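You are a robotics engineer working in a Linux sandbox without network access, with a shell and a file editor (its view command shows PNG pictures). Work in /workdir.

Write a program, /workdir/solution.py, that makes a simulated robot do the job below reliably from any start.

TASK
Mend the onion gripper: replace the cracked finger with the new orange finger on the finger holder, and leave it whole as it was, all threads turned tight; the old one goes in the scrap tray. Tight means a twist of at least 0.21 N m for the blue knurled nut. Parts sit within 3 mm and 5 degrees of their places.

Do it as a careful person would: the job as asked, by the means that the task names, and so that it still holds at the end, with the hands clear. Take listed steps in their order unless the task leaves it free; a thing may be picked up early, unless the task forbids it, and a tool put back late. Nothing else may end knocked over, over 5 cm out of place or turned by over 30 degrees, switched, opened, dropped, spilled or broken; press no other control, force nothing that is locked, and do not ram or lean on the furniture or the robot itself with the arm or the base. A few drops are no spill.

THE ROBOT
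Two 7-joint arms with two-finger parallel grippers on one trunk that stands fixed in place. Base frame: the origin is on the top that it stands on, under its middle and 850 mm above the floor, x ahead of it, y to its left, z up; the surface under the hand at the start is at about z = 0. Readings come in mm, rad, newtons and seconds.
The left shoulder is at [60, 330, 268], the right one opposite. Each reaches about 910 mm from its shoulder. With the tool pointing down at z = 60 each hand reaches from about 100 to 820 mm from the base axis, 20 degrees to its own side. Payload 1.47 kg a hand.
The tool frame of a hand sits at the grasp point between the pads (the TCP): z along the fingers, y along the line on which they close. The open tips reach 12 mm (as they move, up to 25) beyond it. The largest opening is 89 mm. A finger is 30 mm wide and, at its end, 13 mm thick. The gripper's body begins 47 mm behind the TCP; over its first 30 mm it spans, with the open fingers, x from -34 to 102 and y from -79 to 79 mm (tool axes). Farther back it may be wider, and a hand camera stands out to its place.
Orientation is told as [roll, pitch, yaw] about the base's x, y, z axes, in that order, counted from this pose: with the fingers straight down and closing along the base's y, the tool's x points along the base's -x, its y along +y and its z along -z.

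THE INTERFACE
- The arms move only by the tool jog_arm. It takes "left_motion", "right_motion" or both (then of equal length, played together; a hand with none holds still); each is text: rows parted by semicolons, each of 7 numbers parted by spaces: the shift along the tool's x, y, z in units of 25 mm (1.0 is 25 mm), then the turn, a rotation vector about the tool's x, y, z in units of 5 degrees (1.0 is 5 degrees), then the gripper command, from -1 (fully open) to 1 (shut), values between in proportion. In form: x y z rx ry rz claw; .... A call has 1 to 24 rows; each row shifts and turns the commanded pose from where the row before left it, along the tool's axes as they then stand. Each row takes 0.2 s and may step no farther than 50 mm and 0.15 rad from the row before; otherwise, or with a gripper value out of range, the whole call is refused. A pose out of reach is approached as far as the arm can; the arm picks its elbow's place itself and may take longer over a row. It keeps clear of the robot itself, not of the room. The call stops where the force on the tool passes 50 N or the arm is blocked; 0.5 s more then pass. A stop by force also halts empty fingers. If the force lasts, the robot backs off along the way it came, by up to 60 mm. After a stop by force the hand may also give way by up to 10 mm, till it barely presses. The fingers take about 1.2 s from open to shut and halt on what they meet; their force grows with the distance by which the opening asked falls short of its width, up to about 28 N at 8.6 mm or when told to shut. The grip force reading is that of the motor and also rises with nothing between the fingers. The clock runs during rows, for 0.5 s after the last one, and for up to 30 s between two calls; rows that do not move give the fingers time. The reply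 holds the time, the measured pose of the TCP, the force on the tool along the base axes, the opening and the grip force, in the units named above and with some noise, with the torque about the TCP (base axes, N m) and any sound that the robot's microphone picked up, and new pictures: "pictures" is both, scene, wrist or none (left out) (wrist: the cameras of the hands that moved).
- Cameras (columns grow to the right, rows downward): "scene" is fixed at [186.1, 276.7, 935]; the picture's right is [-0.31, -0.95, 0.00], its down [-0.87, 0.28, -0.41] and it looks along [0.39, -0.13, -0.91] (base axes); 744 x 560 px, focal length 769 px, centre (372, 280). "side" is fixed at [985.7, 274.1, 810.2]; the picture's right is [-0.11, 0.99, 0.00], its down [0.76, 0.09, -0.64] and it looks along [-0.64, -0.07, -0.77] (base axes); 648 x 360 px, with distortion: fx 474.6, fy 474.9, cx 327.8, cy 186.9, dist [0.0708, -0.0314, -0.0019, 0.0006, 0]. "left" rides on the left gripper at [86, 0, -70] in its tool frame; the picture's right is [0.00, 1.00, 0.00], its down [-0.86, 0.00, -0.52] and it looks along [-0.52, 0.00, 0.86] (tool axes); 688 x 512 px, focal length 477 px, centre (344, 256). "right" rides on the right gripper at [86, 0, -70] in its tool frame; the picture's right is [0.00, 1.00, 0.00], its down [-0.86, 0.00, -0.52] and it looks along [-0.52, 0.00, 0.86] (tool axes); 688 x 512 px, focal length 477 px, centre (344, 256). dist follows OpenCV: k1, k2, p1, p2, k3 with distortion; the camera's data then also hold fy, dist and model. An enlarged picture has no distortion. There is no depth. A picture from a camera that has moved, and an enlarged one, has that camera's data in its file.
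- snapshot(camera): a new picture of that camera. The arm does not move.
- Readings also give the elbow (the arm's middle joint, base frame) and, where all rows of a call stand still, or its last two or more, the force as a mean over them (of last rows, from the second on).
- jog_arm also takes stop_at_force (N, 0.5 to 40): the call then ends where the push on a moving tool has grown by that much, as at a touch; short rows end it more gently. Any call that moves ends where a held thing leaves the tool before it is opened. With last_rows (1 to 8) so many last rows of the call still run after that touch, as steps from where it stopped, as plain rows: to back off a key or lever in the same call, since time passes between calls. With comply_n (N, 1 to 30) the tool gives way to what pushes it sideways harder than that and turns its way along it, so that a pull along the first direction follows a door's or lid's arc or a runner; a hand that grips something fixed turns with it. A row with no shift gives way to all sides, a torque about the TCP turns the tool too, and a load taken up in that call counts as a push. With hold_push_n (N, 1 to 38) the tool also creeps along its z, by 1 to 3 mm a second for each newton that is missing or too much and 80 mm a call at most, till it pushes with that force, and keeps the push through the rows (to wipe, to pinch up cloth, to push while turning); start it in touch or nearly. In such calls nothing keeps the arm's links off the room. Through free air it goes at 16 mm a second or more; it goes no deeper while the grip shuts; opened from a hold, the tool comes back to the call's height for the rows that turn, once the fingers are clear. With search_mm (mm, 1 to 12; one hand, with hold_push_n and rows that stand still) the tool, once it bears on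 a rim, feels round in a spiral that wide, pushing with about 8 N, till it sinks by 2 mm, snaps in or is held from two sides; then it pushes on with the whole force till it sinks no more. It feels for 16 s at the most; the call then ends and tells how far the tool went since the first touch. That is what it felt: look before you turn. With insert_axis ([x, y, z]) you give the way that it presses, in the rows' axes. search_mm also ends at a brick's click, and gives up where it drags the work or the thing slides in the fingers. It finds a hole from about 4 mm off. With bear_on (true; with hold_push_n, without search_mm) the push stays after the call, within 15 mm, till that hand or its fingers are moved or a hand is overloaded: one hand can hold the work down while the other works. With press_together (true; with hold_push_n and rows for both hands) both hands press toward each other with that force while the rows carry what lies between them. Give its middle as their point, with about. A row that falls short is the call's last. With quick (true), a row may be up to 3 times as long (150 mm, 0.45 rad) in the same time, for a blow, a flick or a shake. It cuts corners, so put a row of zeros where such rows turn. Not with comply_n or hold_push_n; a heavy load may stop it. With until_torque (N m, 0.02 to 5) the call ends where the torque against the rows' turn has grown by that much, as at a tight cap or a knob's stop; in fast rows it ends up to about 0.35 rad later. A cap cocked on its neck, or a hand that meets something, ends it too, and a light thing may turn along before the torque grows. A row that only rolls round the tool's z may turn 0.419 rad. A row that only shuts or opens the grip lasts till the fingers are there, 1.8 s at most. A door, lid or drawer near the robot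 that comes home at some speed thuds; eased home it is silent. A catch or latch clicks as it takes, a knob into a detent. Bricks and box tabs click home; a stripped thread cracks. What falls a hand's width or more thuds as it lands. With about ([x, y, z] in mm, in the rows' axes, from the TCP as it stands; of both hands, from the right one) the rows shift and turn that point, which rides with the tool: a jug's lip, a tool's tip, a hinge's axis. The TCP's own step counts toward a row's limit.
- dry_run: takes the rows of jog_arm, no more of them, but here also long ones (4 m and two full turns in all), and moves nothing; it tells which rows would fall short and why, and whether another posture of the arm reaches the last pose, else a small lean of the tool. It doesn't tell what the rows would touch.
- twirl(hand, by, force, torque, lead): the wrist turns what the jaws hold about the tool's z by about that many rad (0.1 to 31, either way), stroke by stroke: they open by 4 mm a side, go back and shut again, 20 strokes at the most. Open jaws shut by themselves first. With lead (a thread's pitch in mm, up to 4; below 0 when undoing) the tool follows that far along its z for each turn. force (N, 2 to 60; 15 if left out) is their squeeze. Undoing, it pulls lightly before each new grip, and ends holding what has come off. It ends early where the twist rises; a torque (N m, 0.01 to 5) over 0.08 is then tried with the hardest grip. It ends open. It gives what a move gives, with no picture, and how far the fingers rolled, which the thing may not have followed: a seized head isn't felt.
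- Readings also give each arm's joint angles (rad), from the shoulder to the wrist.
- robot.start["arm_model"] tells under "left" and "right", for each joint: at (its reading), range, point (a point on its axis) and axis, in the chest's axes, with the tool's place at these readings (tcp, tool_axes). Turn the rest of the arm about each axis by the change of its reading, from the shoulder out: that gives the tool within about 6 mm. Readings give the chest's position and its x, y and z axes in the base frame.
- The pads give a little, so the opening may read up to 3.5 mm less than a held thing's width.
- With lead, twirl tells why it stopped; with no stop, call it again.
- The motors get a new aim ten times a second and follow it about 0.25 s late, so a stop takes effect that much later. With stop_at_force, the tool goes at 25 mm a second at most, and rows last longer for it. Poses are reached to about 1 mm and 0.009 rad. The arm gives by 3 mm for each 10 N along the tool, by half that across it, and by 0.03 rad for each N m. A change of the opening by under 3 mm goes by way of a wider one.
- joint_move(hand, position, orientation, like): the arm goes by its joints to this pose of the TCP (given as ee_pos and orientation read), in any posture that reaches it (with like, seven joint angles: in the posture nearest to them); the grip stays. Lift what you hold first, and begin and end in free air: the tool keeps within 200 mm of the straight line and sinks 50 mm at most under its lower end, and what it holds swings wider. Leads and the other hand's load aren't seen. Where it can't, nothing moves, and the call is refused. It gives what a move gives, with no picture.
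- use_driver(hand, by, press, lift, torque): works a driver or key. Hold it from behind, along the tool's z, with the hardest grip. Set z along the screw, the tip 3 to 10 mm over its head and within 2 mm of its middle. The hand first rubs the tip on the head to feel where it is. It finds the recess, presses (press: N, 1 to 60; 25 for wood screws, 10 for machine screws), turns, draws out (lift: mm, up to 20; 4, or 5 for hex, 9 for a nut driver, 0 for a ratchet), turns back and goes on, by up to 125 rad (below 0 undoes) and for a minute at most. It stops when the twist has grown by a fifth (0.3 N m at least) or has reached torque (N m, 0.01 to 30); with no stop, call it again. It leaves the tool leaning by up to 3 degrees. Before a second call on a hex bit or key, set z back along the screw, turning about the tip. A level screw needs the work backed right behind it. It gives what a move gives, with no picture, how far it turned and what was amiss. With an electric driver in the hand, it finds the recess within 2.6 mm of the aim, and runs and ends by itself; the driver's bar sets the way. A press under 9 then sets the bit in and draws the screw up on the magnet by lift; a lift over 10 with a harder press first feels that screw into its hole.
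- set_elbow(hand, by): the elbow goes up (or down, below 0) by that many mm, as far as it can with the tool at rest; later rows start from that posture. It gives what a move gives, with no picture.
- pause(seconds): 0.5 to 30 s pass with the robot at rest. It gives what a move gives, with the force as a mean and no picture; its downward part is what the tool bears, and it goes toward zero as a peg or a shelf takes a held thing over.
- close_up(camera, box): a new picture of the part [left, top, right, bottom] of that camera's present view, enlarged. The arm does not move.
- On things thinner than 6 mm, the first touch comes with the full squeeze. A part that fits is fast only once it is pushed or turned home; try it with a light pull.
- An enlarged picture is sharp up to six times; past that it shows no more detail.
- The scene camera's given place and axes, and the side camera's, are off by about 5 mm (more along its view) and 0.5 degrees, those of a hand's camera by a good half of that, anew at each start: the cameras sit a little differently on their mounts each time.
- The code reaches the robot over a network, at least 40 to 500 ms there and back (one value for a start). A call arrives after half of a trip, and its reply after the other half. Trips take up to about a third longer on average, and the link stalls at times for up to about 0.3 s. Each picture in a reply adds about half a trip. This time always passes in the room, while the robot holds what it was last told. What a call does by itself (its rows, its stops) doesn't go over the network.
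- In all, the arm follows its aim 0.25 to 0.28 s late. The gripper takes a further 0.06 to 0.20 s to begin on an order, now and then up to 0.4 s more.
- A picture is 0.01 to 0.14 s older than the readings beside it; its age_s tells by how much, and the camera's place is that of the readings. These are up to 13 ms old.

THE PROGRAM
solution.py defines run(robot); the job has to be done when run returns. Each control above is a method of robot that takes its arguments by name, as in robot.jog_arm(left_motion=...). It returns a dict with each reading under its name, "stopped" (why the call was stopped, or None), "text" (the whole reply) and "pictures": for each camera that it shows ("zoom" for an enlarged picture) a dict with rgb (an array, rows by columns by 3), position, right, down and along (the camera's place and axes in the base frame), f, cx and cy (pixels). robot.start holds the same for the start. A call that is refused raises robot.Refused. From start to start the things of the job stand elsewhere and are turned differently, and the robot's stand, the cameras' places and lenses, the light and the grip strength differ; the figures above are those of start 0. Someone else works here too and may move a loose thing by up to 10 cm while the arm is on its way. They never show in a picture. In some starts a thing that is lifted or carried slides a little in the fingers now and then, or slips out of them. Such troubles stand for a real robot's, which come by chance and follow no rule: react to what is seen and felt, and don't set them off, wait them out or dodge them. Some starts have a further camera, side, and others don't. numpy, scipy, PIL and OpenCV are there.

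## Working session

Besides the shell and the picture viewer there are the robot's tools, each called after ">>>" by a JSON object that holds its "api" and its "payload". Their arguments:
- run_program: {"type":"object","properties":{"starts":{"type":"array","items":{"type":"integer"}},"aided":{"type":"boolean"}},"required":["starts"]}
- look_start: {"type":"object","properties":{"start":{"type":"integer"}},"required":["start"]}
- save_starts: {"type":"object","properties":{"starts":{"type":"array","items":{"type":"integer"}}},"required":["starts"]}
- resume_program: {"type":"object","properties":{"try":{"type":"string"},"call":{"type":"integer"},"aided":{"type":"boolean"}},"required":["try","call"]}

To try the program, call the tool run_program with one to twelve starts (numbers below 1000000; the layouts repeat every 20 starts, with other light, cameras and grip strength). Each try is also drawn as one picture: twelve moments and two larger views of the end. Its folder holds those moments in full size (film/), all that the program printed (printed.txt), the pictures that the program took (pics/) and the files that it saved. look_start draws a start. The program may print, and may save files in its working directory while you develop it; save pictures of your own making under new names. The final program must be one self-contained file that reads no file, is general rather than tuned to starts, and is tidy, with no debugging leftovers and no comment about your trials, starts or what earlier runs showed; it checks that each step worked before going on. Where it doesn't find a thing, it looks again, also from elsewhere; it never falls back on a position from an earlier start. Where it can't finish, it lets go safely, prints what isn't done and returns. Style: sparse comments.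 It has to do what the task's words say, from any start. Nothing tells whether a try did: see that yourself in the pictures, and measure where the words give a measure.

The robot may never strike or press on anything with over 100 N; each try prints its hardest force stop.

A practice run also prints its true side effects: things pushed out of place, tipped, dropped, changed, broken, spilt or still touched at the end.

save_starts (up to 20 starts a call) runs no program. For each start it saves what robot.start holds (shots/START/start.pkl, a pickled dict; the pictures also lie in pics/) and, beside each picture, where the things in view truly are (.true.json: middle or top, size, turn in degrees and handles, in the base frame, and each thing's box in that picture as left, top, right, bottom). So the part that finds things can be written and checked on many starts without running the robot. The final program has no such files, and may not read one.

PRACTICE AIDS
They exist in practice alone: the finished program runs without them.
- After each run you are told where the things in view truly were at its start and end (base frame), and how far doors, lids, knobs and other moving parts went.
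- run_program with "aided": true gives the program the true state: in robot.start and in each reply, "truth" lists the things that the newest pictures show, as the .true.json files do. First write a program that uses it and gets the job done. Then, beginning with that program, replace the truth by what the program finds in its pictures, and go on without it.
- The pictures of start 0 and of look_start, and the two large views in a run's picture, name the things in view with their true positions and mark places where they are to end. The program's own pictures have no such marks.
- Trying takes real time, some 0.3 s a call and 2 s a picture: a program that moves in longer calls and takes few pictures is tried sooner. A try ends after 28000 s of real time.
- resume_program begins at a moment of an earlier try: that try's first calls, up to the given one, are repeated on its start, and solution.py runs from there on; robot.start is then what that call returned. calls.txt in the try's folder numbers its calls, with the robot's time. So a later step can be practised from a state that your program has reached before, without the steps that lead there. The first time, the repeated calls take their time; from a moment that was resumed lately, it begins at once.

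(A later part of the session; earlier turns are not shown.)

>>> {"api": "run_program", "payload": {"starts": [310,311,312,313,314,315,316,317,318,319]}}

```text
start 310: the program ran to its end; ended at 603 s after 351 calls; force stops 0; side effects: none; picture: runs/044_start310/film.png
truly, at the start (base frame, mm): onion gripper middle [595.0, 353.0, 77.0], turned 175.0 degrees; orange finger middle [593.0, 336.0, 76.0], turned 175.0 degrees; orange finger middle [630.0, 367.0, 76.0], turned -95.0 degrees; orange finger middle [562.0, 373.0, 76.0], turned -95.0 degrees; orange finger middle [465.0, 262.0, 62.0], turned 100.0 degrees; round cover middle [596.0, 371.0, 132.0], turned 174.0 degrees; blue knurled nut middle [596.0, 370.0, 149.0], turned 175.0 degrees; cracked finger middle [599.0, 404.0, 76.0], turned 175.0 degrees; grip scrap top [538.0, 34.0, 4.0], turned 128.0 degrees; onion middle [266.0, 496.0, 36.0], turned 0.0 degrees; onion middle [258.0, 417.0, 31.0], turned 0.0 degrees; finger holder middle [465.0, 262.0, 47.0], turned 100.0 degrees; onion middle [250.0, 20.0, 31.0], turned 0.0 degrees; onion middle [124.0, 510.0, 33.0], turned 0.0 degrees; scrap tray middle [538.0, 34.0, 13.0], turned 128.0 degrees
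truly, at the end (base frame, mm): onion gripper middle [595.0, 353.0, 77.0], turned 175.0 degrees; orange finger middle [593.0, 336.0, 76.0], turned 175.0 degrees; orange finger middle [630.0, 367.0, 76.0], turned -95.0 degrees; orange finger middle [562.0, 373.0, 76.0], turned -95.0 degrees; orange finger middle [599.0, 404.0, 76.0], turned 175.0 degrees; round cover middle [597.0, 370.0, 132.0], turned 174.0 degrees; blue knurled nut middle [596.0, 370.0, 149.0], turned -57.0 degrees; cracked finger middle [536.0, 34.0, 11.0], turned 39.0 degrees; grip scrap top [538.0, 34.0, 4.0], turned 128.0 degrees; finger holder middle [465.0, 262.0, 47.0], turned 100.0 degrees; onion middle [179.0, -620.0, 36.0], turned 0.0 degrees; scrap tray middle [538.0, 34.0, 13.0], turned 128.0 degrees; onion middle [240.0, -310.0, 36.0], turned 0.0 degrees; onion middle [40.0, -470.0, 36.0], turned 0.0 degrees; onion middle [258.0, 417.0, 31.0], turned 0.0 degrees
The onion gripper is mended.

start 311: the program ran to its end; ended at 613 s after 353 calls; force stops 0; side effects: none; picture: runs/044_start311/film.png
truly, at the start (base frame, mm): onion gripper middle [513.0, 353.0, 77.0], turned 178.0 degrees; orange finger middle [512.0, 337.0, 76.0], turned 178.0 degrees; orange finger middle [547.0, 370.0, 76.0], turned -92.0 degrees; orange finger middle [479.0, 372.0, 76.0], turned -92.0 degrees; orange finger middle [488.0, 181.0, 62.0], turned 123.0 degrees; round cover middle [513.0, 371.0, 132.0], turned 178.0 degrees; blue knurled nut middle [513.0, 371.0, 149.0], turned 178.0 degrees; cracked finger middle [515.0, 405.0, 76.0], turned 178.0 degrees; grip scrap top [587.0, 22.0, 4.0], turned 106.0 degrees; onion middle [258.0, 417.0, 31.0], turned 0.0 degrees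; onion middle [266.0, 496.0, 36.0], turned 0.0 degrees; finger holder middle [488.0, 181.0, 47.0], turned 123.0 degrees; onion middle [250.0, 20.0, 31.0], turned 0.0 degrees; onion middle [124.0, 510.0, 33.0], turned 0.0 degrees
truly, at the end (base frame, mm): onion gripper middle [513.0, 354.0, 77.0], turned 178.0 degrees; orange finger middle [512.0, 337.0, 76.0], turned 178.0 degrees; orange finger middle [547.0, 370.0, 76.0], turned -92.0 degrees; orange finger middle [479.0, 372.0, 76.0], turned -92.0 degrees; orange finger middle [514.0, 405.0, 76.0], turned 178.0 degrees; round cover middle [514.0, 371.0, 132.0], turned 179.0 degrees; blue knurled nut middle [513.0, 371.0, 149.0], turned 105.0 degrees; cracked finger middle [588.0, 26.0, 11.0], turned 16.0 degrees; grip scrap top [587.0, 22.0, 4.0], turned 106.0 degrees; finger holder middle [488.0, 181.0, 47.0], turned 123.0 degrees; onion middle [258.0, 417.0, 31.0], turned 0.0 degrees; onion middle [266.0, 496.0, 36.0], turned 0.0 degrees; onion middle [179.0, -620.0, 36.0], turned 0.0 degrees; onion middle [240.0, -310.0, 36.0], turned 0.0 degrees; onion middle [40.0, -470.0, 36.0], turned 0.0 degrees; onion middle [124.0, 510.0, 33.0], turned 0.0 degrees
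The onion gripper is mended.

start 312: the program ran to its end; ended at 600 s after 352 calls; force stops 0; side effects: none; picture: runs/044_start312/film.png
truly, at the start (base frame, mm): onion gripper middle [568.0, 357.0, 77.0], turned 178.0 degrees; orange finger middle [567.0, 341.0, 76.0], turned 178.0 degrees; orange finger middle [602.0, 374.0, 76.0], turned -92.0 degrees; orange finger middle [534.0, 376.0, 76.0], turned -92.0 degrees; orange finger middle [499.0, 180.0, 62.0], turned 92.0 degrees; round cover middle [568.0, 375.0, 132.0], turned 177.0 degrees; blue knurled nut middle [568.0, 375.0, 149.0], turned 178.0 degrees; cracked finger middle [569.0, 408.0, 76.0], turned 178.0 degrees; grip scrap top [499.0, 53.0, 4.0], turned 99.0 degrees; scrap tray middle [499.0, 53.0, 13.0], turned 99.0 degrees; onion middle [258.0, 417.0, 31.0], turned 0.0 degrees; finger holder middle [499.0, 180.0, 47.0], turned 92.0 degrees; onion middle [266.0, 496.0, 36.0], turned 0.0 degrees; onion middle [250.0, 20.0, 31.0], turned 0.0 degrees; onion middle [124.0, 510.0, 33.0], turned 0.0 degrees
truly, at the end (base frame, mm): onion gripper middle [567.0, 358.0, 77.0], turned 179.0 degrees; orange finger middle [567.0, 342.0, 76.0], turned 179.0 degrees; orange finger middle [601.0, 375.0, 76.0], turned -91.0 degrees; orange finger middle [533.0, 376.0, 76.0], turned -91.0 degrees; orange finger middle [568.0, 410.0, 76.0], turned 178.0 degrees; round cover middle [568.0, 376.0, 132.0], turned 178.0 degrees; blue knurled nut middle [567.0, 376.0, 149.0], turned -25.0 degrees; cracked finger middle [497.0, 61.0, 11.0], turned 8.0 degrees; grip scrap top [499.0, 53.0, 4.0], turned 99.0 degrees; finger holder middle [499.0, 180.0, 47.0], turned 92.0 degrees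; onion middle [179.0, -620.0, 36.0], turned 0.0 degrees; scrap tray middle [499.0, 53.0, 13.0], turned 99.0 degrees; onion middle [240.0, -310.0, 36.0], turned 0.0 degrees; onion middle [258.0, 417.0, 31.0], turned 0.0 degrees; onion middle [40.0, -470.0, 36.0], turned 0.0 degrees; onion middle [266.0, 496.0, 36.0], turned 0.0 degrees
The onion gripper is mended.

start 313: the program ran to its end; ended at 621 s after 355 calls; force stops 0; side effects: none; picture: runs/044_start313/film.png
truly, at the start (base frame, mm): onion gripper middle [553.0, 306.0, 77.0], turned -175.0 degrees; orange finger middle [554.0, 290.0, 76.0], turned -175.0 degrees; orange finger middle [585.0, 326.0, 76.0], turned -85.0 degrees; orange finger middle [518.0, 321.0, 76.0], turned -85.0 degrees; orange finger middle [477.0, 58.0, 62.0], turned 77.0 degrees; round cover middle [551.0, 323.0, 132.0], turned -175.0 degrees; blue knurled nut middle [552.0, 324.0, 149.0], turned -175.0 degrees; cracked finger middle [549.0, 357.0, 76.0], turned -175.0 degrees; grip scrap top [582.0, -14.0, 4.0], turned 82.0 degrees; finger holder middle [477.0, 58.0, 47.0], turned 77.0 degrees; onion middle [258.0, 367.0, 31.0], turned 0.0 degrees; scrap tray middle [582.0, -14.0, 13.0], turned 82.0 degrees; onion middle [266.0, 446.0, 36.0], turned 0.0 degrees; onion middle [250.0, -30.0, 31.0], turned 0.0 degrees; onion middle [124.0, 460.0, 33.0], turned 0.0 degrees
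truly, at the end (base frame, mm): onion gripper middle [552.0, 307.0, 77.0], turned -175.0 degrees; orange finger middle [553.0, 290.0, 76.0], turned -175.0 degrees; orange finger middle [585.0, 328.0, 76.0], turned -85.0 degrees; orange finger middle [516.0, 321.0, 76.0], turned -85.0 degrees; orange finger middle [548.0, 359.0, 76.0], turned -175.0 degrees; round cover middle [550.0, 325.0, 132.0], turned -174.0 degrees; blue knurled nut middle [550.0, 324.0, 149.0], turned 95.0 degrees; cracked finger middle [584.0, -11.0, 11.0], turned -8.0 degrees; grip scrap top [582.0, -14.0, 4.0], turned 82.0 degrees; onion middle [258.0, 367.0, 31.0], turned 0.0 degrees; onion middle [266.0, 446.0, 36.0], turned 0.0 degrees; finger holder middle [477.0, 58.0, 47.0], turned 77.0 degrees; onion middle [240.0, -360.0, 36.0], turned 0.0 degrees; onion middle [179.0, -670.0, 36.0], turned 0.0 degrees; onion middle [40.0, -520.0, 36.0], turned 0.0 degrees; scrap tray middle [582.0, -14.0, 13.0], turned 82.0 degrees
The onion gripper is mended.

start 314: the program ran to its end; ended at 646 s after 369 calls; force stops 0; side effects: none; picture: runs/044_start314/film.png
truly, at the start (base frame, mm): onion gripper middle [229.0, 509.0, 77.0], turned -164.0 degrees; orange finger middle [234.0, 493.0, 76.0], turned -164.0 degrees; orange finger middle [257.0, 535.0, 76.0], turned -74.0 degrees; orange finger middle [192.0, 516.0, 76.0], turned -74.0 degrees; orange finger middle [285.0, 275.0, 62.0], turned 114.0 degrees; round cover middle [224.0, 526.0, 132.0], turned -165.0 degrees; blue knurled nut middle [225.0, 526.0, 149.0], turned -164.0 degrees; cracked finger middle [215.0, 558.0, 76.0], turned -164.0 degrees; grip scrap top [383.0, 272.0, 4.0], turned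 86.0 degrees; finger holder middle [285.0, 275.0, 47.0], turned 114.0 degrees; scrap tray middle [383.0, 272.0, 13.0], turned 86.0 degrees
truly, at the end (base frame, mm): onion gripper middle [228.0, 510.0, 77.0], turned -163.0 degrees; orange finger middle [233.0, 494.0, 76.0], turned -163.0 degrees; orange finger middle [256.0, 536.0, 76.0], turned -73.0 degrees; orange finger middle [191.0, 517.0, 76.0], turned -73.0 degrees; orange finger middle [214.0, 559.0, 76.0], turned -164.0 degrees; round cover middle [224.0, 527.0, 132.0], turned -159.0 degrees; blue knurled nut middle [223.0, 526.0, 149.0], turned -152.0 degrees; cracked finger middle [383.0, 277.0, 11.0], turned -4.0 degrees; grip scrap top [383.0, 272.0, 4.0], turned 86.0 degrees; finger holder middle [285.0, 275.0, 47.0], turned 114.0 degrees; onion middle [8.0, 567.0, 31.0], turned 0.0 degrees; onion middle [16.0, 646.0, 36.0], turned 0.0 degrees; scrap tray middle [383.0, 272.0, 13.0], turned 86.0 degrees
The onion gripper is mended.

start 315: the program ran to its end; ended at 664 s after 355 calls; force stops 0; side effects: none; picture: runs/044_start315/film.png
truly, at the start (base frame, mm): onion gripper middle [558.0, 349.0, 77.0], turned -178.0 degrees; orange finger middle [559.0, 333.0, 76.0], turned -178.0 degrees; orange finger middle [592.0, 368.0, 76.0], turned -88.0 degrees; orange finger middle [524.0, 365.0, 76.0], turned -88.0 degrees; orange finger middle [436.0, 257.0, 62.0], turned 88.0 degrees; round cover middle [557.0, 367.0, 132.0], turned -178.0 degrees; blue knurled nut middle [558.0, 367.0, 149.0], turned -178.0 degrees; cracked finger middle [556.0, 400.0, 76.0], turned -178.0 degrees; grip scrap top [512.0, 110.0, 4.0], turned -6.0 degrees; onion middle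 [266.0, 496.0, 36.0], turned 0.0 degrees; onion middle [250.0, 20.0, 31.0], turned 0.0 degrees; onion middle [258.0, 417.0, 31.0], turned 0.0 degrees; onion middle [124.0, 510.0, 33.0], turned 0.0 degrees; finger holder middle [436.0, 257.0, 47.0], turned 88.0 degrees; scrap tray middle [512.0, 110.0, 13.0], turned -6.0 degrees
truly, at the end (base frame, mm): onion gripper middle [558.0, 349.0, 77.0], turned -178.0 degrees; orange finger middle [558.0, 333.0, 76.0], turned -178.0 degrees; orange finger middle [591.0, 368.0, 76.0], turned -88.0 degrees; orange finger middle [523.0, 366.0, 76.0], turned -88.0 degrees; orange finger middle [557.0, 401.0, 76.0], turned -178.0 degrees; round cover middle [558.0, 367.0, 132.0], turned 176.0 degrees; blue knurled nut middle [557.0, 367.0, 149.0], turned -173.0 degrees; cracked finger middle [512.0, 107.0, 11.0], turned 84.0 degrees; grip scrap top [512.0, 110.0, 4.0], turned -6.0 degrees; finger holder middle [436.0, 257.0, 47.0], turned 88.0 degrees; scrap tray middle [512.0, 110.0, 13.0], turned -6.0 degrees; onion middle [179.0, -620.0, 36.0], turned 0.0 degrees; onion middle [240.0, -310.0, 36.0], turned 0.0 degrees; onion middle [258.0, 417.0, 31.0], turned 0.0 degrees; onion middle [40.0, -470.0, 36.0], turned 0.0 degrees; onion middle [266.0, 496.0, 36.0], turned 0.0 degrees
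The onion gripper is mended.

start 316: the program ran to its end; ended at 594 s after 357 calls; force stops 0; side effects: none; picture: runs/044_start316/film.png
truly, at the start (base frame, mm): onion gripper middle [497.0, 342.0, 77.0], turned 179.0 degrees; orange finger middle [497.0, 325.0, 76.0], turned 179.0 degrees; orange finger middle [531.0, 359.0, 76.0], turned -90.0 degrees; orange finger middle [463.0, 359.0, 76.0], turned -91.0 degrees; orange finger middle [525.0, 116.0, 62.0], turned 121.0 degrees; round cover middle [497.0, 359.0, 132.0], turned 179.0 degrees; blue knurled nut middle [497.0, 359.0, 149.0], turned 179.0 degrees; cracked finger middle [497.0, 393.0, 76.0], turned 179.0 degrees; grip scrap top [643.0, 70.0, 4.0], turned 89.0 degrees; onion middle [266.0, 496.0, 36.0], turned 0.0 degrees; onion middle [258.0, 417.0, 31.0], turned 0.0 degrees; onion middle [250.0, 20.0, 31.0], turned 0.0 degrees; finger holder middle [525.0, 116.0, 47.0], turned 121.0 degrees
truly, at the end (base frame, mm): onion gripper middle [497.0, 342.0, 77.0], turned 180.0 degrees; orange finger middle [497.0, 325.0, 76.0], turned 180.0 degrees; orange finger middle [531.0, 359.0, 76.0], turned -90.0 degrees; orange finger middle [463.0, 359.0, 76.0], turned -90.0 degrees; orange finger middle [497.0, 394.0, 76.0], turned 180.0 degrees; round cover middle [497.0, 360.0, 132.0], turned 179.0 degrees; blue knurled nut middle [497.0, 359.0, 149.0], turned -153.0 degrees; cracked finger middle [643.0, 73.0, 11.0], turned -2.0 degrees; grip scrap top [643.0, 70.0, 4.0], turned 89.0 degrees; finger holder middle [525.0, 116.0, 47.0], turned 121.0 degrees; onion middle [258.0, 417.0, 31.0], turned 0.0 degrees; onion middle [179.0, -620.0, 36.0], turned 0.0 degrees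; scrap tray middle [643.0, 70.0, 13.0], turned 89.0 degrees; onion middle [266.0, 496.0, 36.0], turned 0.0 degrees; onion middle [240.0, -310.0, 36.0], turned 0.0 degrees; onion middle [40.0, -470.0, 36.0], turned 0.0 degrees
The onion gripper is mended.

start 317: the program ran to its end; ended at 600 s after 353 calls; force stops 0; side effects: none; picture: runs/044_start317/film.png
truly, at the start (base frame, mm): onion gripper middle [584.0, 300.0, 77.0], turned 177.0 degrees; orange finger middle [583.0, 283.0, 76.0], turned 177.0 degrees; orange finger middle [619.0, 315.0, 76.0], turned -93.0 degrees; orange finger middle [551.0, 319.0, 76.0], turned -93.0 degrees; orange finger middle [525.0, 102.0, 62.0], turned 102.0 degrees; round cover middle [585.0, 317.0, 132.0], turned 177.0 degrees; blue knurled nut middle [585.0, 317.0, 149.0], turned 177.0 degrees; cracked finger middle [587.0, 351.0, 76.0], turned 177.0 degrees; grip scrap top [629.0, 126.0, 4.0], turned 88.0 degrees; finger holder middle [525.0, 102.0, 47.0], turned 102.0 degrees; onion middle [250.0, -30.0, 31.0], turned 0.0 degrees; scrap tray middle [629.0, 126.0, 13.0], turned 88.0 degrees; onion middle [266.0, 446.0, 36.0], turned 0.0 degrees; onion middle [258.0, 367.0, 31.0], turned 0.0 degrees
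truly, at the end (base frame, mm): onion gripper middle [584.0, 300.0, 77.0], turned 177.0 degrees; orange finger middle [583.0, 284.0, 76.0], turned 177.0 degrees; orange finger middle [619.0, 316.0, 76.0], turned -93.0 degrees; orange finger middle [551.0, 319.0, 76.0], turned -93.0 degrees; orange finger middle [587.0, 351.0, 76.0], turned 177.0 degrees; round cover middle [585.0, 318.0, 132.0], turned 177.0 degrees; blue knurled nut middle [585.0, 318.0, 149.0], turned -75.0 degrees; cracked finger middle [629.0, 125.0, 11.0], turned 177.0 degrees; grip scrap top [629.0, 126.0, 4.0], turned 88.0 degrees; finger holder middle [525.0, 102.0, 47.0], turned 102.0 degrees; scrap tray middle [629.0, 126.0, 13.0], turned 88.0 degrees; onion middle [258.0, 367.0, 31.0], turned 0.0 degrees; onion middle [240.0, -360.0, 36.0], turned 0.0 degrees; onion middle [266.0, 446.0, 36.0], turned 0.0 degrees; onion middle [179.0, -670.0, 36.0], turned 0.0 degrees; onion middle [40.0, -520.0, 36.0], turned 0.0 degrees
The onion gripper is mended.

start 318: the program ran to its end; ended at 708 s after 356 calls; force stops 0; side effects: none; picture: runs/044_start318/film.png
truly, at the start (base frame, mm): onion gripper middle [449.0, 347.0, 77.0], turned -173.0 degrees; orange finger middle [451.0, 330.0, 76.0], turned -173.0 degrees; orange finger middle [480.0, 368.0, 76.0], turned -83.0 degrees; orange finger middle [413.0, 360.0, 76.0], turned -83.0 degrees; orange finger middle [479.0, 104.0, 62.0], turned 100.0 degrees; round cover middle [446.0, 364.0, 132.0], turned -173.0 degrees; blue knurled nut middle [446.0, 364.0, 149.0], turned -173.0 degrees; cracked finger middle [442.0, 398.0, 76.0], turned -173.0 degrees; grip scrap top [574.0, 114.0, 4.0], turned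 85.0 degrees; finger holder middle [479.0, 104.0, 47.0], turned 100.0 degrees; onion middle [216.0, 496.0, 36.0], turned 0.0 degrees; onion middle [208.0, 417.0, 31.0], turned 0.0 degrees; scrap tray middle [574.0, 114.0, 13.0], turned 85.0 degrees; onion middle [200.0, 20.0, 31.0], turned 0.0 degrees; onion middle [74.0, 510.0, 33.0], turned 0.0 degrees
truly, at the end (base frame, mm): onion gripper middle [449.0, 347.0, 77.0], turned -173.0 degrees; orange finger middle [451.0, 330.0, 76.0], turned -173.0 degrees; orange finger middle [480.0, 368.0, 76.0], turned -83.0 degrees; orange finger middle [413.0, 360.0, 76.0], turned -83.0 degrees; orange finger middle [442.0, 398.0, 76.0], turned -173.0 degrees; round cover middle [447.0, 364.0, 132.0], turned -173.0 degrees; blue knurled nut middle [446.0, 364.0, 149.0], turned -56.0 degrees; cracked finger middle [573.0, 116.0, 11.0], turned -5.0 degrees; grip scrap top [574.0, 114.0, 4.0], turned 85.0 degrees; finger holder middle [479.0, 104.0, 47.0], turned 100.0 degrees; onion middle [208.0, 417.0, 31.0], turned 0.0 degrees; onion middle [216.0, 496.0, 36.0], turned 0.0 degrees; scrap tray middle [574.0, 114.0, 13.0], turned 85.0 degrees; onion middle [129.0, -620.0, 36.0], turned 0.0 degrees; onion middle [190.0, -310.0, 36.0], turned 0.0 degrees; onion middle [200.0, 20.0, 31.0], turned 0.0 degrees
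The onion gripper is mended.

start 319: the program ran to its end; ended at 757 s after 442 calls; force stops 0; side effects: none; picture: runs/044_start319/film.png
truly, at the start (base frame, mm): onion gripper middle [422.0, 357.0, 77.0], turned -169.0 degrees; orange finger middle [425.0, 341.0, 76.0], turned -169.0 degrees; orange finger middle [452.0, 381.0, 76.0], turned -79.0 degrees; orange finger middle [385.0, 368.0, 76.0], turned -79.0 degrees; orange finger middle [449.0, 221.0, 62.0], turned 104.0 degrees; round cover middle [418.0, 375.0, 132.0], turned -170.0 degrees; blue knurled nut middle [418.0, 375.0, 149.0], turned -169.0 degrees; cracked finger middle [412.0, 408.0, 76.0], turned -169.0 degrees; grip scrap top [561.0, 5.0, 4.0], turned 119.0 degrees; onion middle [200.0, 20.0, 31.0], turned 0.0 degrees; onion middle [208.0, 417.0, 31.0], turned 0.0 degrees; onion middle [216.0, 496.0, 36.0], turned 0.0 degrees; finger holder middle [449.0, 221.0, 47.0], turned 104.0 degrees
truly, at the end (base frame, mm): onion gripper middle [420.0, 358.0, 77.0], turned -168.0 degrees; orange finger middle [423.0, 342.0, 76.0], turned -168.0 degrees; orange finger middle [449.0, 383.0, 76.0], turned -78.0 degrees; orange finger middle [383.0, 368.0, 76.0], turned -78.0 degrees; orange finger middle [409.0, 409.0, 76.0], turned -168.0 degrees; round cover middle [416.0, 376.0, 132.0], turned -162.0 degrees; blue knurled nut middle [416.0, 376.0, 149.0], turned -147.0 degrees; cracked finger middle [557.0, 8.0, 11.0], turned 29.0 degrees; grip scrap top [561.0, 5.0, 4.0], turned 119.0 degrees; onion middle [208.0, 417.0, 31.0], turned 0.0 degrees; finger holder middle [449.0, 221.0, 47.0], turned 104.0 degrees; onion middle [216.0, 496.0, 36.0], turned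 0.0 degrees; onion middle [129.0, -620.0, 36.0], turned 0.0 degrees; onion middle [74.0, 510.0, 33.0], turned 0.0 degrees; onion middle [190.0, -310.0, 36.0], turned 0.0 degrees
Looking again: the nut slipped out of the jaws.
The onion gripper is mended.
```

```bash
cd /workdir && cp solution.py tmp/sol_044.py && rm -rf tmp/src_044 && cp -r src tmp/src_044 && tail -n 2 runs/044_start31*/calls.txt | grep -v "^$" | paste - - - | cut -c1-120
```

```text
==> runs/044_start310/calls.txt <==	350 603.1 s jog_arm	351 603.2 s snapshot
==> runs/044_start311/calls.txt <==	352 612.6 s jog_arm	353 612.7 s snapshot
==> runs/044_start312/calls.txt <==	351 599.9 s jog_arm	352 600.1 s snapshot
==> runs/044_start313/calls.txt <==	354 620.4 s jog_arm	355 620.5 s snapshot
==> runs/044_start314/calls.txt <==	368 645.7 s jog_arm	369 645.9 s snapshot
==> runs/044_start315/calls.txt <==	354 663.8 s jog_arm	355 664.1 s snapshot
==> runs/044_start316/calls.txt <==	356 594.3 s jog_arm	357 594.4 s snapshot
==> runs/044_start317/calls.txt <==	352 600.0 s jog_arm	353 600.2 s snapshot
==> runs/044_start318/calls.txt <==	355 707.3 s jog_arm	356 707.7 s snapshot
==> runs/044_start319/calls.txt <==	441 756.7 s jog_arm	442 756.8 s snapshot
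```

View /workdir/runs/044_start319/film.png

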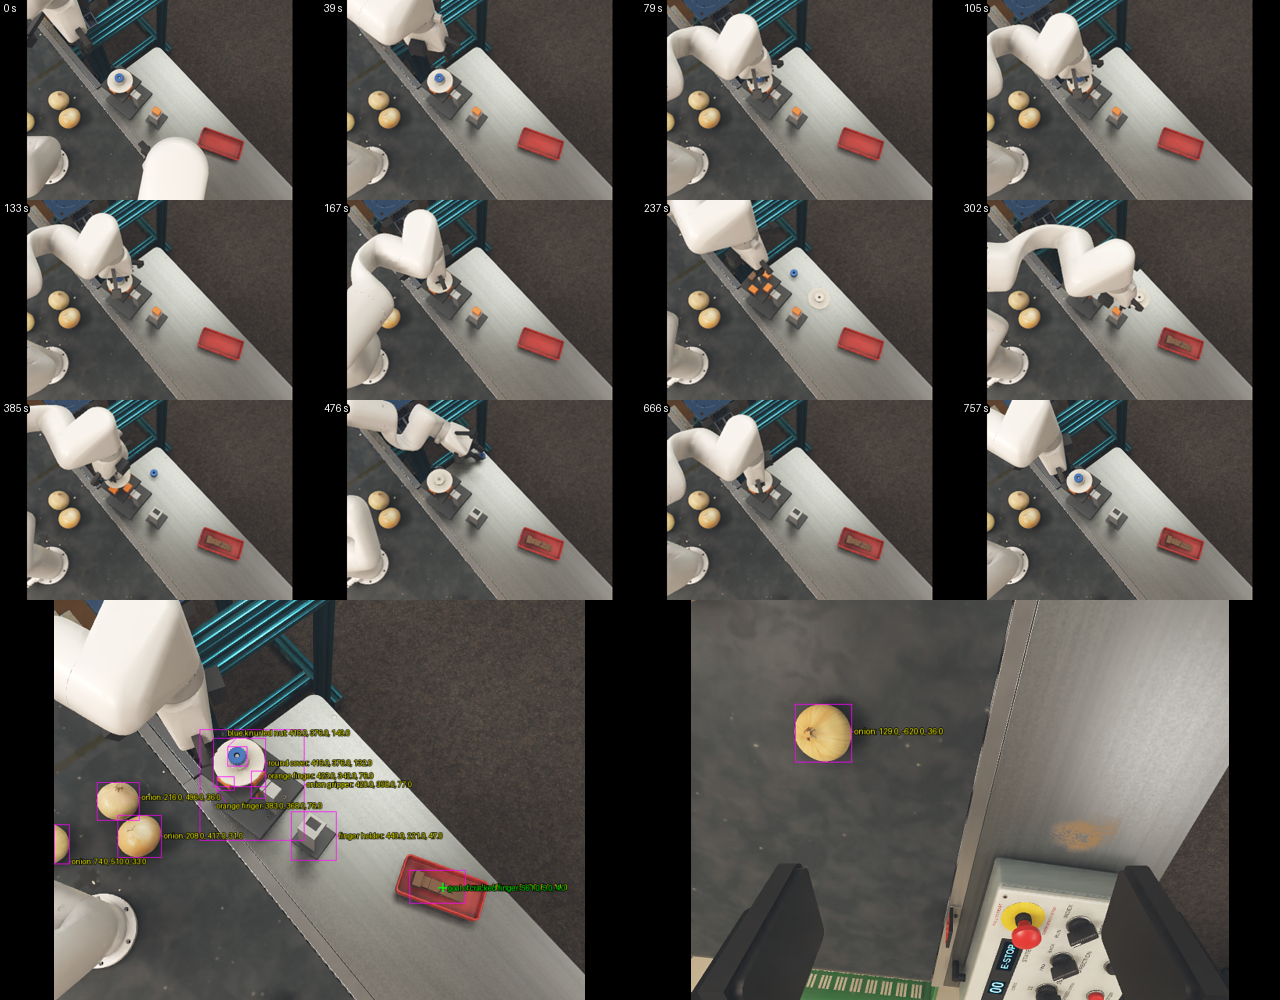

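>>> {"api": "run_program", "payload": {"starts": [320,321,322,323,324,325,326,327,328,329]}}

```text
start 320: the program ran to its end; ended at 582 s after 353 calls; force stops 0; side effects: none; picture: runs/045_start320/film.png
truly, at the start (base frame, mm): onion gripper middle [537.0, 365.0, 77.0], turned 161.0 degrees; orange finger middle [531.0, 350.0, 76.0], turned 161.0 degrees; orange finger middle [575.0, 371.0, 76.0], turned -109.0 degrees; orange finger middle [510.0, 393.0, 76.0], turned -109.0 degrees; orange finger middle [435.0, 195.0, 62.0], turned 70.0 degrees; round cover middle [542.0, 382.0, 132.0], turned 161.0 degrees; blue knurled nut middle [543.0, 382.0, 149.0], turned 161.0 degrees; cracked finger middle [554.0, 414.0, 76.0], turned 161.0 degrees; grip scrap top [594.0, 69.0, 4.0], turned 69.0 degrees; onion middle [266.0, 496.0, 36.0], turned 0.0 degrees; onion middle [258.0, 417.0, 31.0], turned 0.0 degrees; onion middle [250.0, 20.0, 31.0], turned 0.0 degrees; finger holder middle [435.0, 195.0, 47.0], turned 70.0 degrees; onion middle [124.0, 510.0, 33.0], turned 0.0 degrees
truly, at the end (base frame, mm): onion gripper middle [537.0, 366.0, 77.0], turned 161.0 degrees; orange finger middle [531.0, 350.0, 76.0], turned 161.0 degrees; orange finger middle [575.0, 371.0, 76.0], turned -109.0 degrees; orange finger middle [510.0, 393.0, 76.0], turned -109.0 degrees; orange finger middle [554.0, 415.0, 76.0], turned 161.0 degrees; round cover middle [543.0, 382.0, 132.0], turned 161.0 degrees; blue knurled nut middle [542.0, 382.0, 149.0], turned 71.0 degrees; cracked finger middle [598.0, 72.0, 11.0], turned -21.0 degrees; grip scrap top [594.0, 69.0, 4.0], turned 69.0 degrees; finger holder middle [435.0, 195.0, 47.0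], turned 70.0 degrees; onion middle [258.0, 417.0, 31.0], turned 0.0 degrees; onion middle [266.0, 496.0, 36.0], turned 0.0 degrees; onion middle [179.0, -620.0, 36.0], turned 0.0 degrees; onion middle [240.0, -310.0, 36.0], turned 0.0 degrees; onion middle [40.0, -470.0, 36.0], turned 0.0 degrees; scrap tray middle [594.0, 69.0, 13.0], turned 69.0 degrees
The onion gripper is mended.

start 321: the program ran to its end; ended at 671 s after 354 calls; force stops 0; side effects: none; picture: runs/045_start321/film.png
truly, at the start (base frame, mm): onion gripper middle [456.0, 298.0, 77.0], turned 171.0 degrees; orange finger middle [454.0, 281.0, 76.0], turned 171.0 degrees; orange finger middle [425.0, 320.0, 76.0], turned -99.0 degrees; orange finger middle [475.0, 81.0, 62.0], turned 59.0 degrees; round cover middle [459.0, 315.0, 132.0], turned 172.0 degrees; blue knurled nut middle [459.0, 315.0, 149.0], turned 171.0 degrees; cracked finger middle [464.0, 348.0, 76.0], turned 171.0 degrees; grip scrap top [589.0, 128.0, 4.0], turned 89.0 degrees; finger holder middle [475.0, 81.0, 47.0], turned 59.0 degrees; onion middle [200.0, -30.0, 31.0], turned 0.0 degrees; scrap tray middle [589.0, 128.0, 13.0], turned 89.0 degrees; onion middle [216.0, 446.0, 36.0], turned 0.0 degrees
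truly, at the end (base frame, mm): onion gripper middle [455.0, 299.0, 77.0], turned 173.0 degrees; orange finger middle [453.0, 283.0, 76.0], turned 173.0 degrees; orange finger middle [491.0, 312.0, 76.0], turned -97.0 degrees; orange finger middle [424.0, 321.0, 76.0], turned -97.0 degrees; orange finger middle [462.0, 351.0, 76.0], turned 172.0 degrees; round cover middle [458.0, 316.0, 132.0], turned 167.0 degrees; blue knurled nut middle [457.0, 317.0, 149.0], turned -152.0 degrees; cracked finger middle [588.0, 132.0, 11.0], turned -1.0 degrees; grip scrap top [589.0, 128.0, 4.0], turned 89.0 degrees; finger holder middle [475.0, 81.0, 47.0], turned 59.0 degrees; scrap tray middle [589.0, 128.0, 13.0], turned 89.0 degrees; onion middle [208.0, 367.0, 31.0], turned 0.0 degrees; onion middle [216.0, 446.0, 36.0], turned 0.0 degrees; onion middle [129.0, -670.0, 36.0], turned 0.0 degrees
The onion gripper is mended.

start 322: the program ran to its end; ended at 599 s after 354 calls; force stops 0; side effects: none; picture: runs/045_start322/film.png
truly, at the start (base frame, mm): onion gripper middle [480.0, 361.0, 77.0], turned -177.0 degrees; orange finger middle [481.0, 345.0, 76.0], turned -177.0 degrees; orange finger middle [513.0, 381.0, 76.0], turned -87.0 degrees; orange finger middle [445.0, 377.0, 76.0], turned -87.0 degrees; orange finger middle [583.0, 193.0, 62.0], turned 51.0 degrees; round cover middle [479.0, 379.0, 132.0], turned -177.0 degrees; blue knurled nut middle [479.0, 379.0, 149.0], turned -177.0 degrees; cracked finger middle [477.0, 412.0, 76.0], turned -177.0 degrees; grip scrap top [620.0, 353.0, 4.0], turned 95.0 degrees; onion middle [258.0, 417.0, 31.0], turned 0.0 degrees; onion middle [266.0, 496.0, 36.0], turned 0.0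 degrees; onion middle [250.0, 20.0, 31.0], turned 0.0 degrees; onion middle [124.0, 510.0, 33.0], turned 0.0 degrees; finger holder middle [583.0, 193.0, 47.0], turned 51.0 degrees; scrap tray middle [620.0, 353.0, 13.0], turned 95.0 degrees
truly, at the end (base frame, mm): onion gripper middle [480.0, 362.0, 77.0], turned -176.0 degrees; orange finger middle [481.0, 345.0, 76.0], turned -177.0 degrees; orange finger middle [513.0, 381.0, 76.0], turned -86.0 degrees; orange finger middle [445.0, 377.0, 76.0], turned -86.0 degrees; orange finger middle [477.0, 414.0, 76.0], turned -176.0 degrees; round cover middle [479.0, 380.0, 132.0], turned -176.0 degrees; blue knurled nut middle [479.0, 379.0, 149.0], turned -97.0 degrees; cracked finger middle [621.0, 361.0, 11.0], turned 5.0 degrees; grip scrap top [620.0, 353.0, 4.0], turned 95.0 degrees; scrap tray middle [620.0, 353.0, 13.0], turned 95.0 degrees; finger holder middle [583.0, 193.0, 47.0], turned 51.0 degrees; onion middle [258.0, 417.0, 31.0], turned 0.0 degrees; onion middle [266.0, 496.0, 36.0], turned 0.0 degrees; onion middle [179.0, -620.0, 36.0], turned 0.0 degrees; onion middle [240.0, -310.0, 36.0], turned 0.0 degrees; onion middle [40.0, -470.0, 36.0], turned 0.0 degrees
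The onion gripper is mended.

start 323: the program ran to its end; ended at 574 s after 351 calls; force stops 0; side effects: none; picture: runs/045_start323/film.png
truly, at the start (base frame, mm): onion gripper middle [551.0, 359.0, 77.0], turned -176.0 degrees; orange finger middle [552.0, 343.0, 76.0], turned -176.0 degrees; orange finger middle [584.0, 379.0, 76.0], turned -86.0 degrees; orange finger middle [516.0, 374.0, 76.0], turned -86.0 degrees; orange finger middle [500.0, 155.0, 62.0], turned 86.0 degrees; round cover middle [549.0, 376.0, 132.0], turned -175.0 degrees; blue knurled nut middle [550.0, 376.0, 149.0], turned -176.0 degrees; cracked finger middle [547.0, 410.0, 76.0], turned -176.0 degrees; grip scrap top [547.0, 18.0, 4.0], turned 120.0 degrees; onion middle [266.0, 496.0, 36.0], turned 0.0 degrees; onion middle [258.0, 417.0, 31.0], turned 0.0 degrees; onion middle [250.0, 20.0, 31.0], turned 0.0 degrees; onion middle [124.0, 510.0, 33.0], turned 0.0 degrees; finger holder middle [500.0, 155.0, 47.0], turned 86.0 degrees
truly, at the end (base frame, mm): onion gripper middle [551.0, 359.0, 77.0], turned -176.0 degrees; orange finger middle [552.0, 342.0, 76.0], turned -176.0 degrees; orange finger middle [583.0, 379.0, 76.0], turned -86.0 degrees; orange finger middle [547.0, 411.0, 76.0], turned -175.0 degrees; round cover middle [550.0, 377.0, 132.0], turned -176.0 degrees; blue knurled nut middle [550.0, 376.0, 149.0], turned 85.0 degrees; cracked finger middle [546.0, 23.0, 11.0], turned 30.0 degrees; grip scrap top [547.0, 18.0, 4.0], turned 120.0 degrees; finger holder middle [500.0, 155.0, 47.0], turned 86.0 degrees; onion middle [179.0, -620.0, 36.0], turned 0.0 degrees; onion middle [258.0, 417.0, 31.0], turned 0.0 degrees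; onion middle [240.0, -310.0, 36.0], turned 0.0 degrees; onion middle [266.0, 496.0, 36.0], turned 0.0 degrees; scrap tray middle [547.0, 18.0, 13.0], turned 120.0 degrees; onion middle [40.0, -470.0, 36.0], turned 0.0 degrees
The onion gripper is mended.

start 324: the program ran to its end; ended at 655 s after 366 calls; force stops 0; side effects: none; picture: runs/045_start324/film.png
truly, at the start (base frame, mm): onion gripper middle [503.0, 354.0, 77.0], turned -172.0 degrees; orange finger middle [505.0, 338.0, 76.0], turned -172.0 degrees; orange finger middle [534.0, 376.0, 76.0], turned -82.0 degrees; orange finger middle [467.0, 366.0, 76.0], turned -82.0 degrees; orange finger middle [472.0, 210.0, 62.0], turned 79.0 degrees; round cover middle [500.0, 371.0, 132.0], turned -172.0 degrees; blue knurled nut middle [500.0, 371.0, 149.0], turned -172.0 degrees; cracked finger middle [496.0, 405.0, 76.0], turned -172.0 degrees; grip scrap top [531.0, 57.0, 4.0], turned 72.0 degrees; onion middle [250.0, 20.0, 31.0], turned 0.0 degrees; onion middle [266.0, 496.0, 36.0], turned 0.0 degrees; onion middle [258.0, 417.0, 31.0], turned 0.0 degrees; finger holder middle [472.0, 210.0, 47.0], turned 79.0 degrees; onion middle [124.0, 510.0, 33.0], turned 0.0 degrees; scrap tray middle [531.0, 57.0, 13.0], turned 72.0 degrees
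truly, at the end (base frame, mm): onion gripper middle [503.0, 354.0, 77.0], turned -172.0 degrees; orange finger middle [506.0, 337.0, 76.0], turned -172.0 degrees; orange finger middle [534.0, 376.0, 76.0], turned -82.0 degrees; orange finger middle [467.0, 366.0, 76.0], turned -82.0 degrees; orange finger middle [496.0, 405.0, 76.0], turned -172.0 degrees; round cover middle [501.0, 372.0, 132.0], turned -169.0 degrees; blue knurled nut middle [501.0, 371.0, 149.0], turned 111.0 degrees; cracked finger middle [533.0, 60.0, 11.0], turned -18.0 degrees; grip scrap top [531.0, 57.0, 4.0], turned 72.0 degrees; finger holder middle [472.0, 210.0, 47.0], turned 79.0 degrees; onion middle [258.0, 417.0, 31.0], turned 0.0 degrees; onion middle [179.0, -620.0, 36.0], turned 0.0 degrees; scrap tray middle [531.0, 57.0, 13.0], turned 72.0 degrees; onion middle [266.0, 496.0, 36.0], turned 0.0 degrees; onion middle [240.0, -310.0, 36.0], turned 0.0 degrees; onion middle [40.0, -470.0, 36.0], turned 0.0 degrees
Looking again: the cover slipped out of the jaws.
The onion gripper is mended.

start 325: the program ran to its end; ended at 610 s after 351 calls; force stops 0; side effects: none; picture: runs/045_start325/film.png
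truly, at the start (base frame, mm): onion gripper middle [573.0, 380.0, 77.0], turned 177.0 degrees; orange finger middle [572.0, 363.0, 76.0], turned 177.0 degrees; orange finger middle [608.0, 395.0, 76.0], turned -93.0 degrees; orange finger middle [540.0, 399.0, 76.0], turned -93.0 degrees; orange finger middle [518.0, 140.0, 62.0], turned 69.0 degrees; round cover middle [574.0, 397.0, 132.0], turned 177.0 degrees; blue knurled nut middle [574.0, 397.0, 149.0], turned 177.0 degrees; cracked finger middle [576.0, 431.0, 76.0], turned 177.0 degrees; grip scrap top [640.0, 142.0, 4.0], turned 84.0 degrees; onion middle [250.0, 20.0, 31.0], turned 0.0 degrees; finger holder middle [518.0, 140.0, 47.0], turned 69.0 degrees; onion middle [266.0, 496.0, 36.0], turned 0.0 degrees; onion middle [258.0, 417.0, 31.0], turned 0.0 degrees; scrap tray middle [640.0, 142.0, 13.0], turned 84.0 degrees
truly, at the end (base frame, mm): onion gripper middle [573.0, 380.0, 77.0], turned 177.0 degrees; orange finger middle [572.0, 364.0, 76.0], turned 177.0 degrees; orange finger middle [607.0, 396.0, 76.0], turned -93.0 degrees; orange finger middle [575.0, 432.0, 76.0], turned 177.0 degrees; round cover middle [574.0, 398.0, 132.0], turned -178.0 degrees; blue knurled nut middle [574.0, 398.0, 149.0], turned 1.0 degrees; cracked finger middle [640.0, 133.0, 11.0], turned 175.0 degrees; grip scrap top [640.0, 142.0, 4.0], turned 84.0 degrees; finger holder middle [518.0, 140.0, 47.0], turned 69.0 degrees; scrap tray middle [640.0, 142.0, 13.0], turned 84.0 degrees; onion middle [179.0, -620.0, 36.0], turned 0.0 degrees; onion middle [240.0, -310.0, 36.0], turned 0.0 degrees; onion middle [258.0, 417.0, 31.0], turned 0.0 degrees; onion middle [40.0, -470.0, 36.0], turned 0.0 degrees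; onion middle [266.0, 496.0, 36.0], turned 0.0 degrees
Looking again: the nut slipped out of the jaws.
The onion gripper is mended.

start 326: the program ran to its end; ended at 634 s after 378 calls; force stops 0; side effects: none; picture: runs/045_start326/film.png
truly, at the start (base frame, mm): onion gripper middle [475.0, 350.0, 77.0], turned 170.0 degrees; orange finger middle [472.0, 333.0, 76.0], turned 170.0 degrees; orange finger middle [512.0, 361.0, 76.0], turned -100.0 degrees; orange finger middle [445.0, 372.0, 76.0], turned -100.0 degrees; orange finger middle [503.0, 141.0, 62.0], turned 103.0 degrees; round cover middle [478.0, 367.0, 132.0], turned 170.0 degrees; blue knurled nut middle [478.0, 367.0, 149.0], turned 170.0 degrees; cracked finger middle [484.0, 400.0, 76.0], turned 170.0 degrees; grip scrap top [597.0, -16.0, 4.0], turned 72.0 degrees; onion middle [258.0, 417.0, 31.0], turned 0.0 degrees; onion middle [266.0, 496.0, 36.0], turned 0.0 degrees; finger holder middle [503.0, 141.0, 47.0], turned 103.0 degrees; scrap tray middle [597.0, -16.0, 13.0], turned 72.0 degrees; onion middle [250.0, 20.0, 31.0], turned 0.0 degrees; onion middle [124.0, 510.0, 33.0], turned 0.0 degrees
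truly, at the end (base frame, mm): onion gripper middle [475.0, 350.0, 77.0], turned 171.0 degrees; orange finger middle [472.0, 334.0, 76.0], turned 171.0 degrees; orange finger middle [511.0, 362.0, 76.0], turned -99.0 degrees; orange finger middle [444.0, 373.0, 76.0], turned -99.0 degrees; orange finger middle [483.0, 402.0, 76.0], turned 171.0 degrees; round cover middle [478.0, 368.0, 132.0], turned 167.0 degrees; blue knurled nut middle [478.0, 368.0, 149.0], turned 53.0 degrees; cracked finger middle [600.0, -2.0, 11.0], turned -18.0 degrees; grip scrap top [597.0, -16.0, 4.0], turned 72.0 degrees; onion middle [258.0, 417.0, 31.0], turned 0.0 degrees; onion middle [266.0, 496.0, 36.0], turned 0.0 degrees; finger holder middle [503.0, 141.0, 47.0], turned 103.0 degrees; onion middle [179.0, -620.0, 36.0], turned 0.0 degrees; onion middle [240.0, -310.0, 36.0], turned 0.0 degrees; onion middle [40.0, -470.0, 36.0], turned 0.0 degrees; onion middle [124.0, 510.0, 33.0], turned 0.0 degrees
The onion gripper is mended.

start 327: the program ran to its end; ended at 751 s after 391 calls; force stops 0; side effects: none; picture: runs/045_start327/film.png
truly, at the start (base frame, mm): onion gripper middle [514.0, 364.0, 77.0], turned 164.0 degrees; orange finger middle [510.0, 348.0, 76.0], turned 164.0 degrees; orange finger middle [552.0, 371.0, 76.0], turned -106.0 degrees; orange finger middle [486.0, 390.0, 76.0], turned -106.0 degrees; orange finger middle [511.0, 122.0, 62.0], turned 130.0 degrees; round cover middle [519.0, 381.0, 132.0], turned 164.0 degrees; blue knurled nut middle [519.0, 381.0, 149.0], turned 164.0 degrees; cracked finger middle [528.0, 413.0, 76.0], turned 164.0 degrees; grip scrap top [615.0, 29.0, 4.0], turned 97.0 degrees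; onion middle [250.0, 20.0, 31.0], turned 0.0 degrees; finger holder middle [511.0, 122.0, 47.0], turned 130.0 degrees; onion middle [266.0, 496.0, 36.0], turned 0.0 degrees; onion middle [258.0, 417.0, 31.0], turned 0.0 degrees; scrap tray middle [615.0, 29.0, 13.0], turned 97.0 degrees
truly, at the end (base frame, mm): onion gripper middle [514.0, 364.0, 77.0], turned 164.0 degrees; orange finger middle [510.0, 348.0, 76.0], turned 164.0 degrees; orange finger middle [552.0, 371.0, 76.0], turned -106.0 degrees; orange finger middle [486.0, 390.0, 76.0], turned -106.0 degrees; orange finger middle [528.0, 414.0, 76.0], turned 164.0 degrees; round cover middle [519.0, 381.0, 132.0], turned 167.0 degrees; blue knurled nut middle [519.0, 381.0, 149.0], turned -33.0 degrees; cracked finger middle [616.0, 33.0, 11.0], turned 7.0 degrees; grip scrap top [615.0, 29.0, 4.0], turned 97.0 degrees; finger holder middle [511.0, 122.0, 47.0], turned 130.0 degrees; onion middle [258.0, 417.0, 31.0], turned 0.0 degrees; onion middle [179.0, -620.0, 36.0], turned 0.0 degrees; onion middle [266.0, 496.0, 36.0], turned 0.0 degrees; onion middle [240.0, -310.0, 36.0], turned 0.0 degrees; scrap tray middle [615.0, 29.0, 13.0], turned 97.0 degrees; onion middle [40.0, -470.0, 36.0], turned 0.0 degrees
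Looking again: the cover slipped out of the jaws.
The onion gripper is mended.

start 328: the program ran to its end; ended at 687 s after 392 calls; force stops 0; side effects: none; picture: runs/045_start328/film.png
truly, at the start (base frame, mm): onion gripper middle [557.0, 364.0, 77.0], turned 162.0 degrees; orange finger middle [552.0, 348.0, 76.0], turned 162.0 degrees; orange finger middle [595.0, 370.0, 76.0], turned -108.0 degrees; orange finger middle [531.0, 392.0, 76.0], turned -108.0 degrees; orange finger middle [575.0, 233.0, 62.0], turned 92.0 degrees; round cover middle [563.0, 381.0, 132.0], turned 162.0 degrees; blue knurled nut middle [563.0, 381.0, 149.0], turned 162.0 degrees; cracked finger middle [574.0, 413.0, 76.0], turned 162.0 degrees; grip scrap top [599.0, 104.0, 4.0], turned 64.0 degrees; onion middle [250.0, 20.0, 31.0], turned 0.0 degrees; onion middle [258.0, 417.0, 31.0], turned 0.0 degrees; onion middle [266.0, 496.0, 36.0], turned 0.0 degrees; finger holder middle [575.0, 233.0, 47.0], turned 92.0 degrees; onion middle [124.0, 510.0, 33.0], turned 0.0 degrees
truly, at the end (base frame, mm): onion gripper middle [557.0, 364.0, 77.0], turned 162.0 degrees; orange finger middle [552.0, 348.0, 76.0], turned 161.0 degrees; orange finger middle [595.0, 370.0, 76.0], turned -109.0 degrees; orange finger middle [530.0, 392.0, 76.0], turned -108.0 degrees; orange finger middle [573.0, 414.0, 76.0], turned 161.0 degrees; round cover middle [563.0, 381.0, 132.0], turned 153.0 degrees; blue knurled nut middle [563.0, 381.0, 149.0], turned -112.0 degrees; cracked finger middle [598.0, 108.0, 11.0], turned -26.0 degrees; grip scrap top [599.0, 104.0, 4.0], turned 64.0 degrees; finger holder middle [575.0, 233.0, 47.0], turned 92.0 degrees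; onion middle [258.0, 417.0, 31.0], turned 0.0 degrees; onion middle [266.0, 496.0, 36.0], turned 0.0 degrees; onion middle [179.0, -620.0, 36.0], turned 0.0 degrees; scrap tray middle [599.0, 104.0, 13.0], turned 64.0 degrees; onion middle [240.0, -310.0, 36.0], turned 0.0 degrees; onion middle [40.0, -470.0, 36.0], turned 0.0 degrees
Looking again: the cover slipped out of the jaws.
The onion gripper is mended.

start 329: the program ran to its end; ended at 603 s after 346 calls; force stops 0; side effects: none; picture: runs/045_start329/film.png
truly, at the start (base frame, mm): onion gripper middle [509.0, 353.0, 77.0], turned 166.0 degrees; orange finger middle [505.0, 337.0, 76.0], turned 166.0 degrees; orange finger middle [546.0, 362.0, 76.0], turned -104.0 degrees; orange finger middle [480.0, 378.0, 76.0], turned -104.0 degrees; orange finger middle [502.0, 181.0, 62.0], turned 98.0 degrees; round cover middle [513.0, 370.0, 132.0], turned 166.0 degrees; blue knurled nut middle [513.0, 370.0, 149.0], turned 166.0 degrees; cracked finger middle [521.0, 403.0, 76.0], turned 166.0 degrees; grip scrap top [644.0, 66.0, 4.0], turned 93.0 degrees; onion middle [250.0, 20.0, 31.0], turned 0.0 degrees; finger holder middle [502.0, 181.0, 47.0], turned 98.0 degrees; onion middle [266.0, 496.0, 36.0], turned 0.0 degrees; onion middle [258.0, 417.0, 31.0], turned 0.0 degrees; scrap tray middle [644.0, 66.0, 13.0], turned 93.0 degrees
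truly, at the end (base frame, mm): onion gripper middle [507.0, 355.0, 77.0], turned 167.0 degrees; orange finger middle [504.0, 339.0, 76.0], turned 167.0 degrees; orange finger middle [544.0, 364.0, 76.0], turned -103.0 degrees; orange finger middle [478.0, 379.0, 76.0], turned -103.0 degrees; orange finger middle [519.0, 405.0, 76.0], turned 167.0 degrees; round cover middle [511.0, 372.0, 132.0], turned 169.0 degrees; blue knurled nut middle [511.0, 372.0, 149.0], turned 139.0 degrees; cracked finger middle [644.0, 65.0, 11.0], turned 4.0 degrees; grip scrap top [644.0, 66.0, 4.0], turned 93.0 degrees; finger holder middle [502.0, 181.0, 47.0], turned 98.0 degrees; onion middle [258.0, 417.0, 31.0], turned 0.0 degrees; onion middle [266.0, 496.0, 36.0], turned 0.0 degrees; onion middle [179.0, -620.0, 36.0], turned 0.0 degrees; onion middle [240.0, -310.0, 36.0], turned 0.0 degrees; onion middle [40.0, -470.0, 36.0], turned 0.0 degrees; onion middle [124.0, 510.0, 33.0], turned 0.0 degrees
The onion gripper is mended.
```

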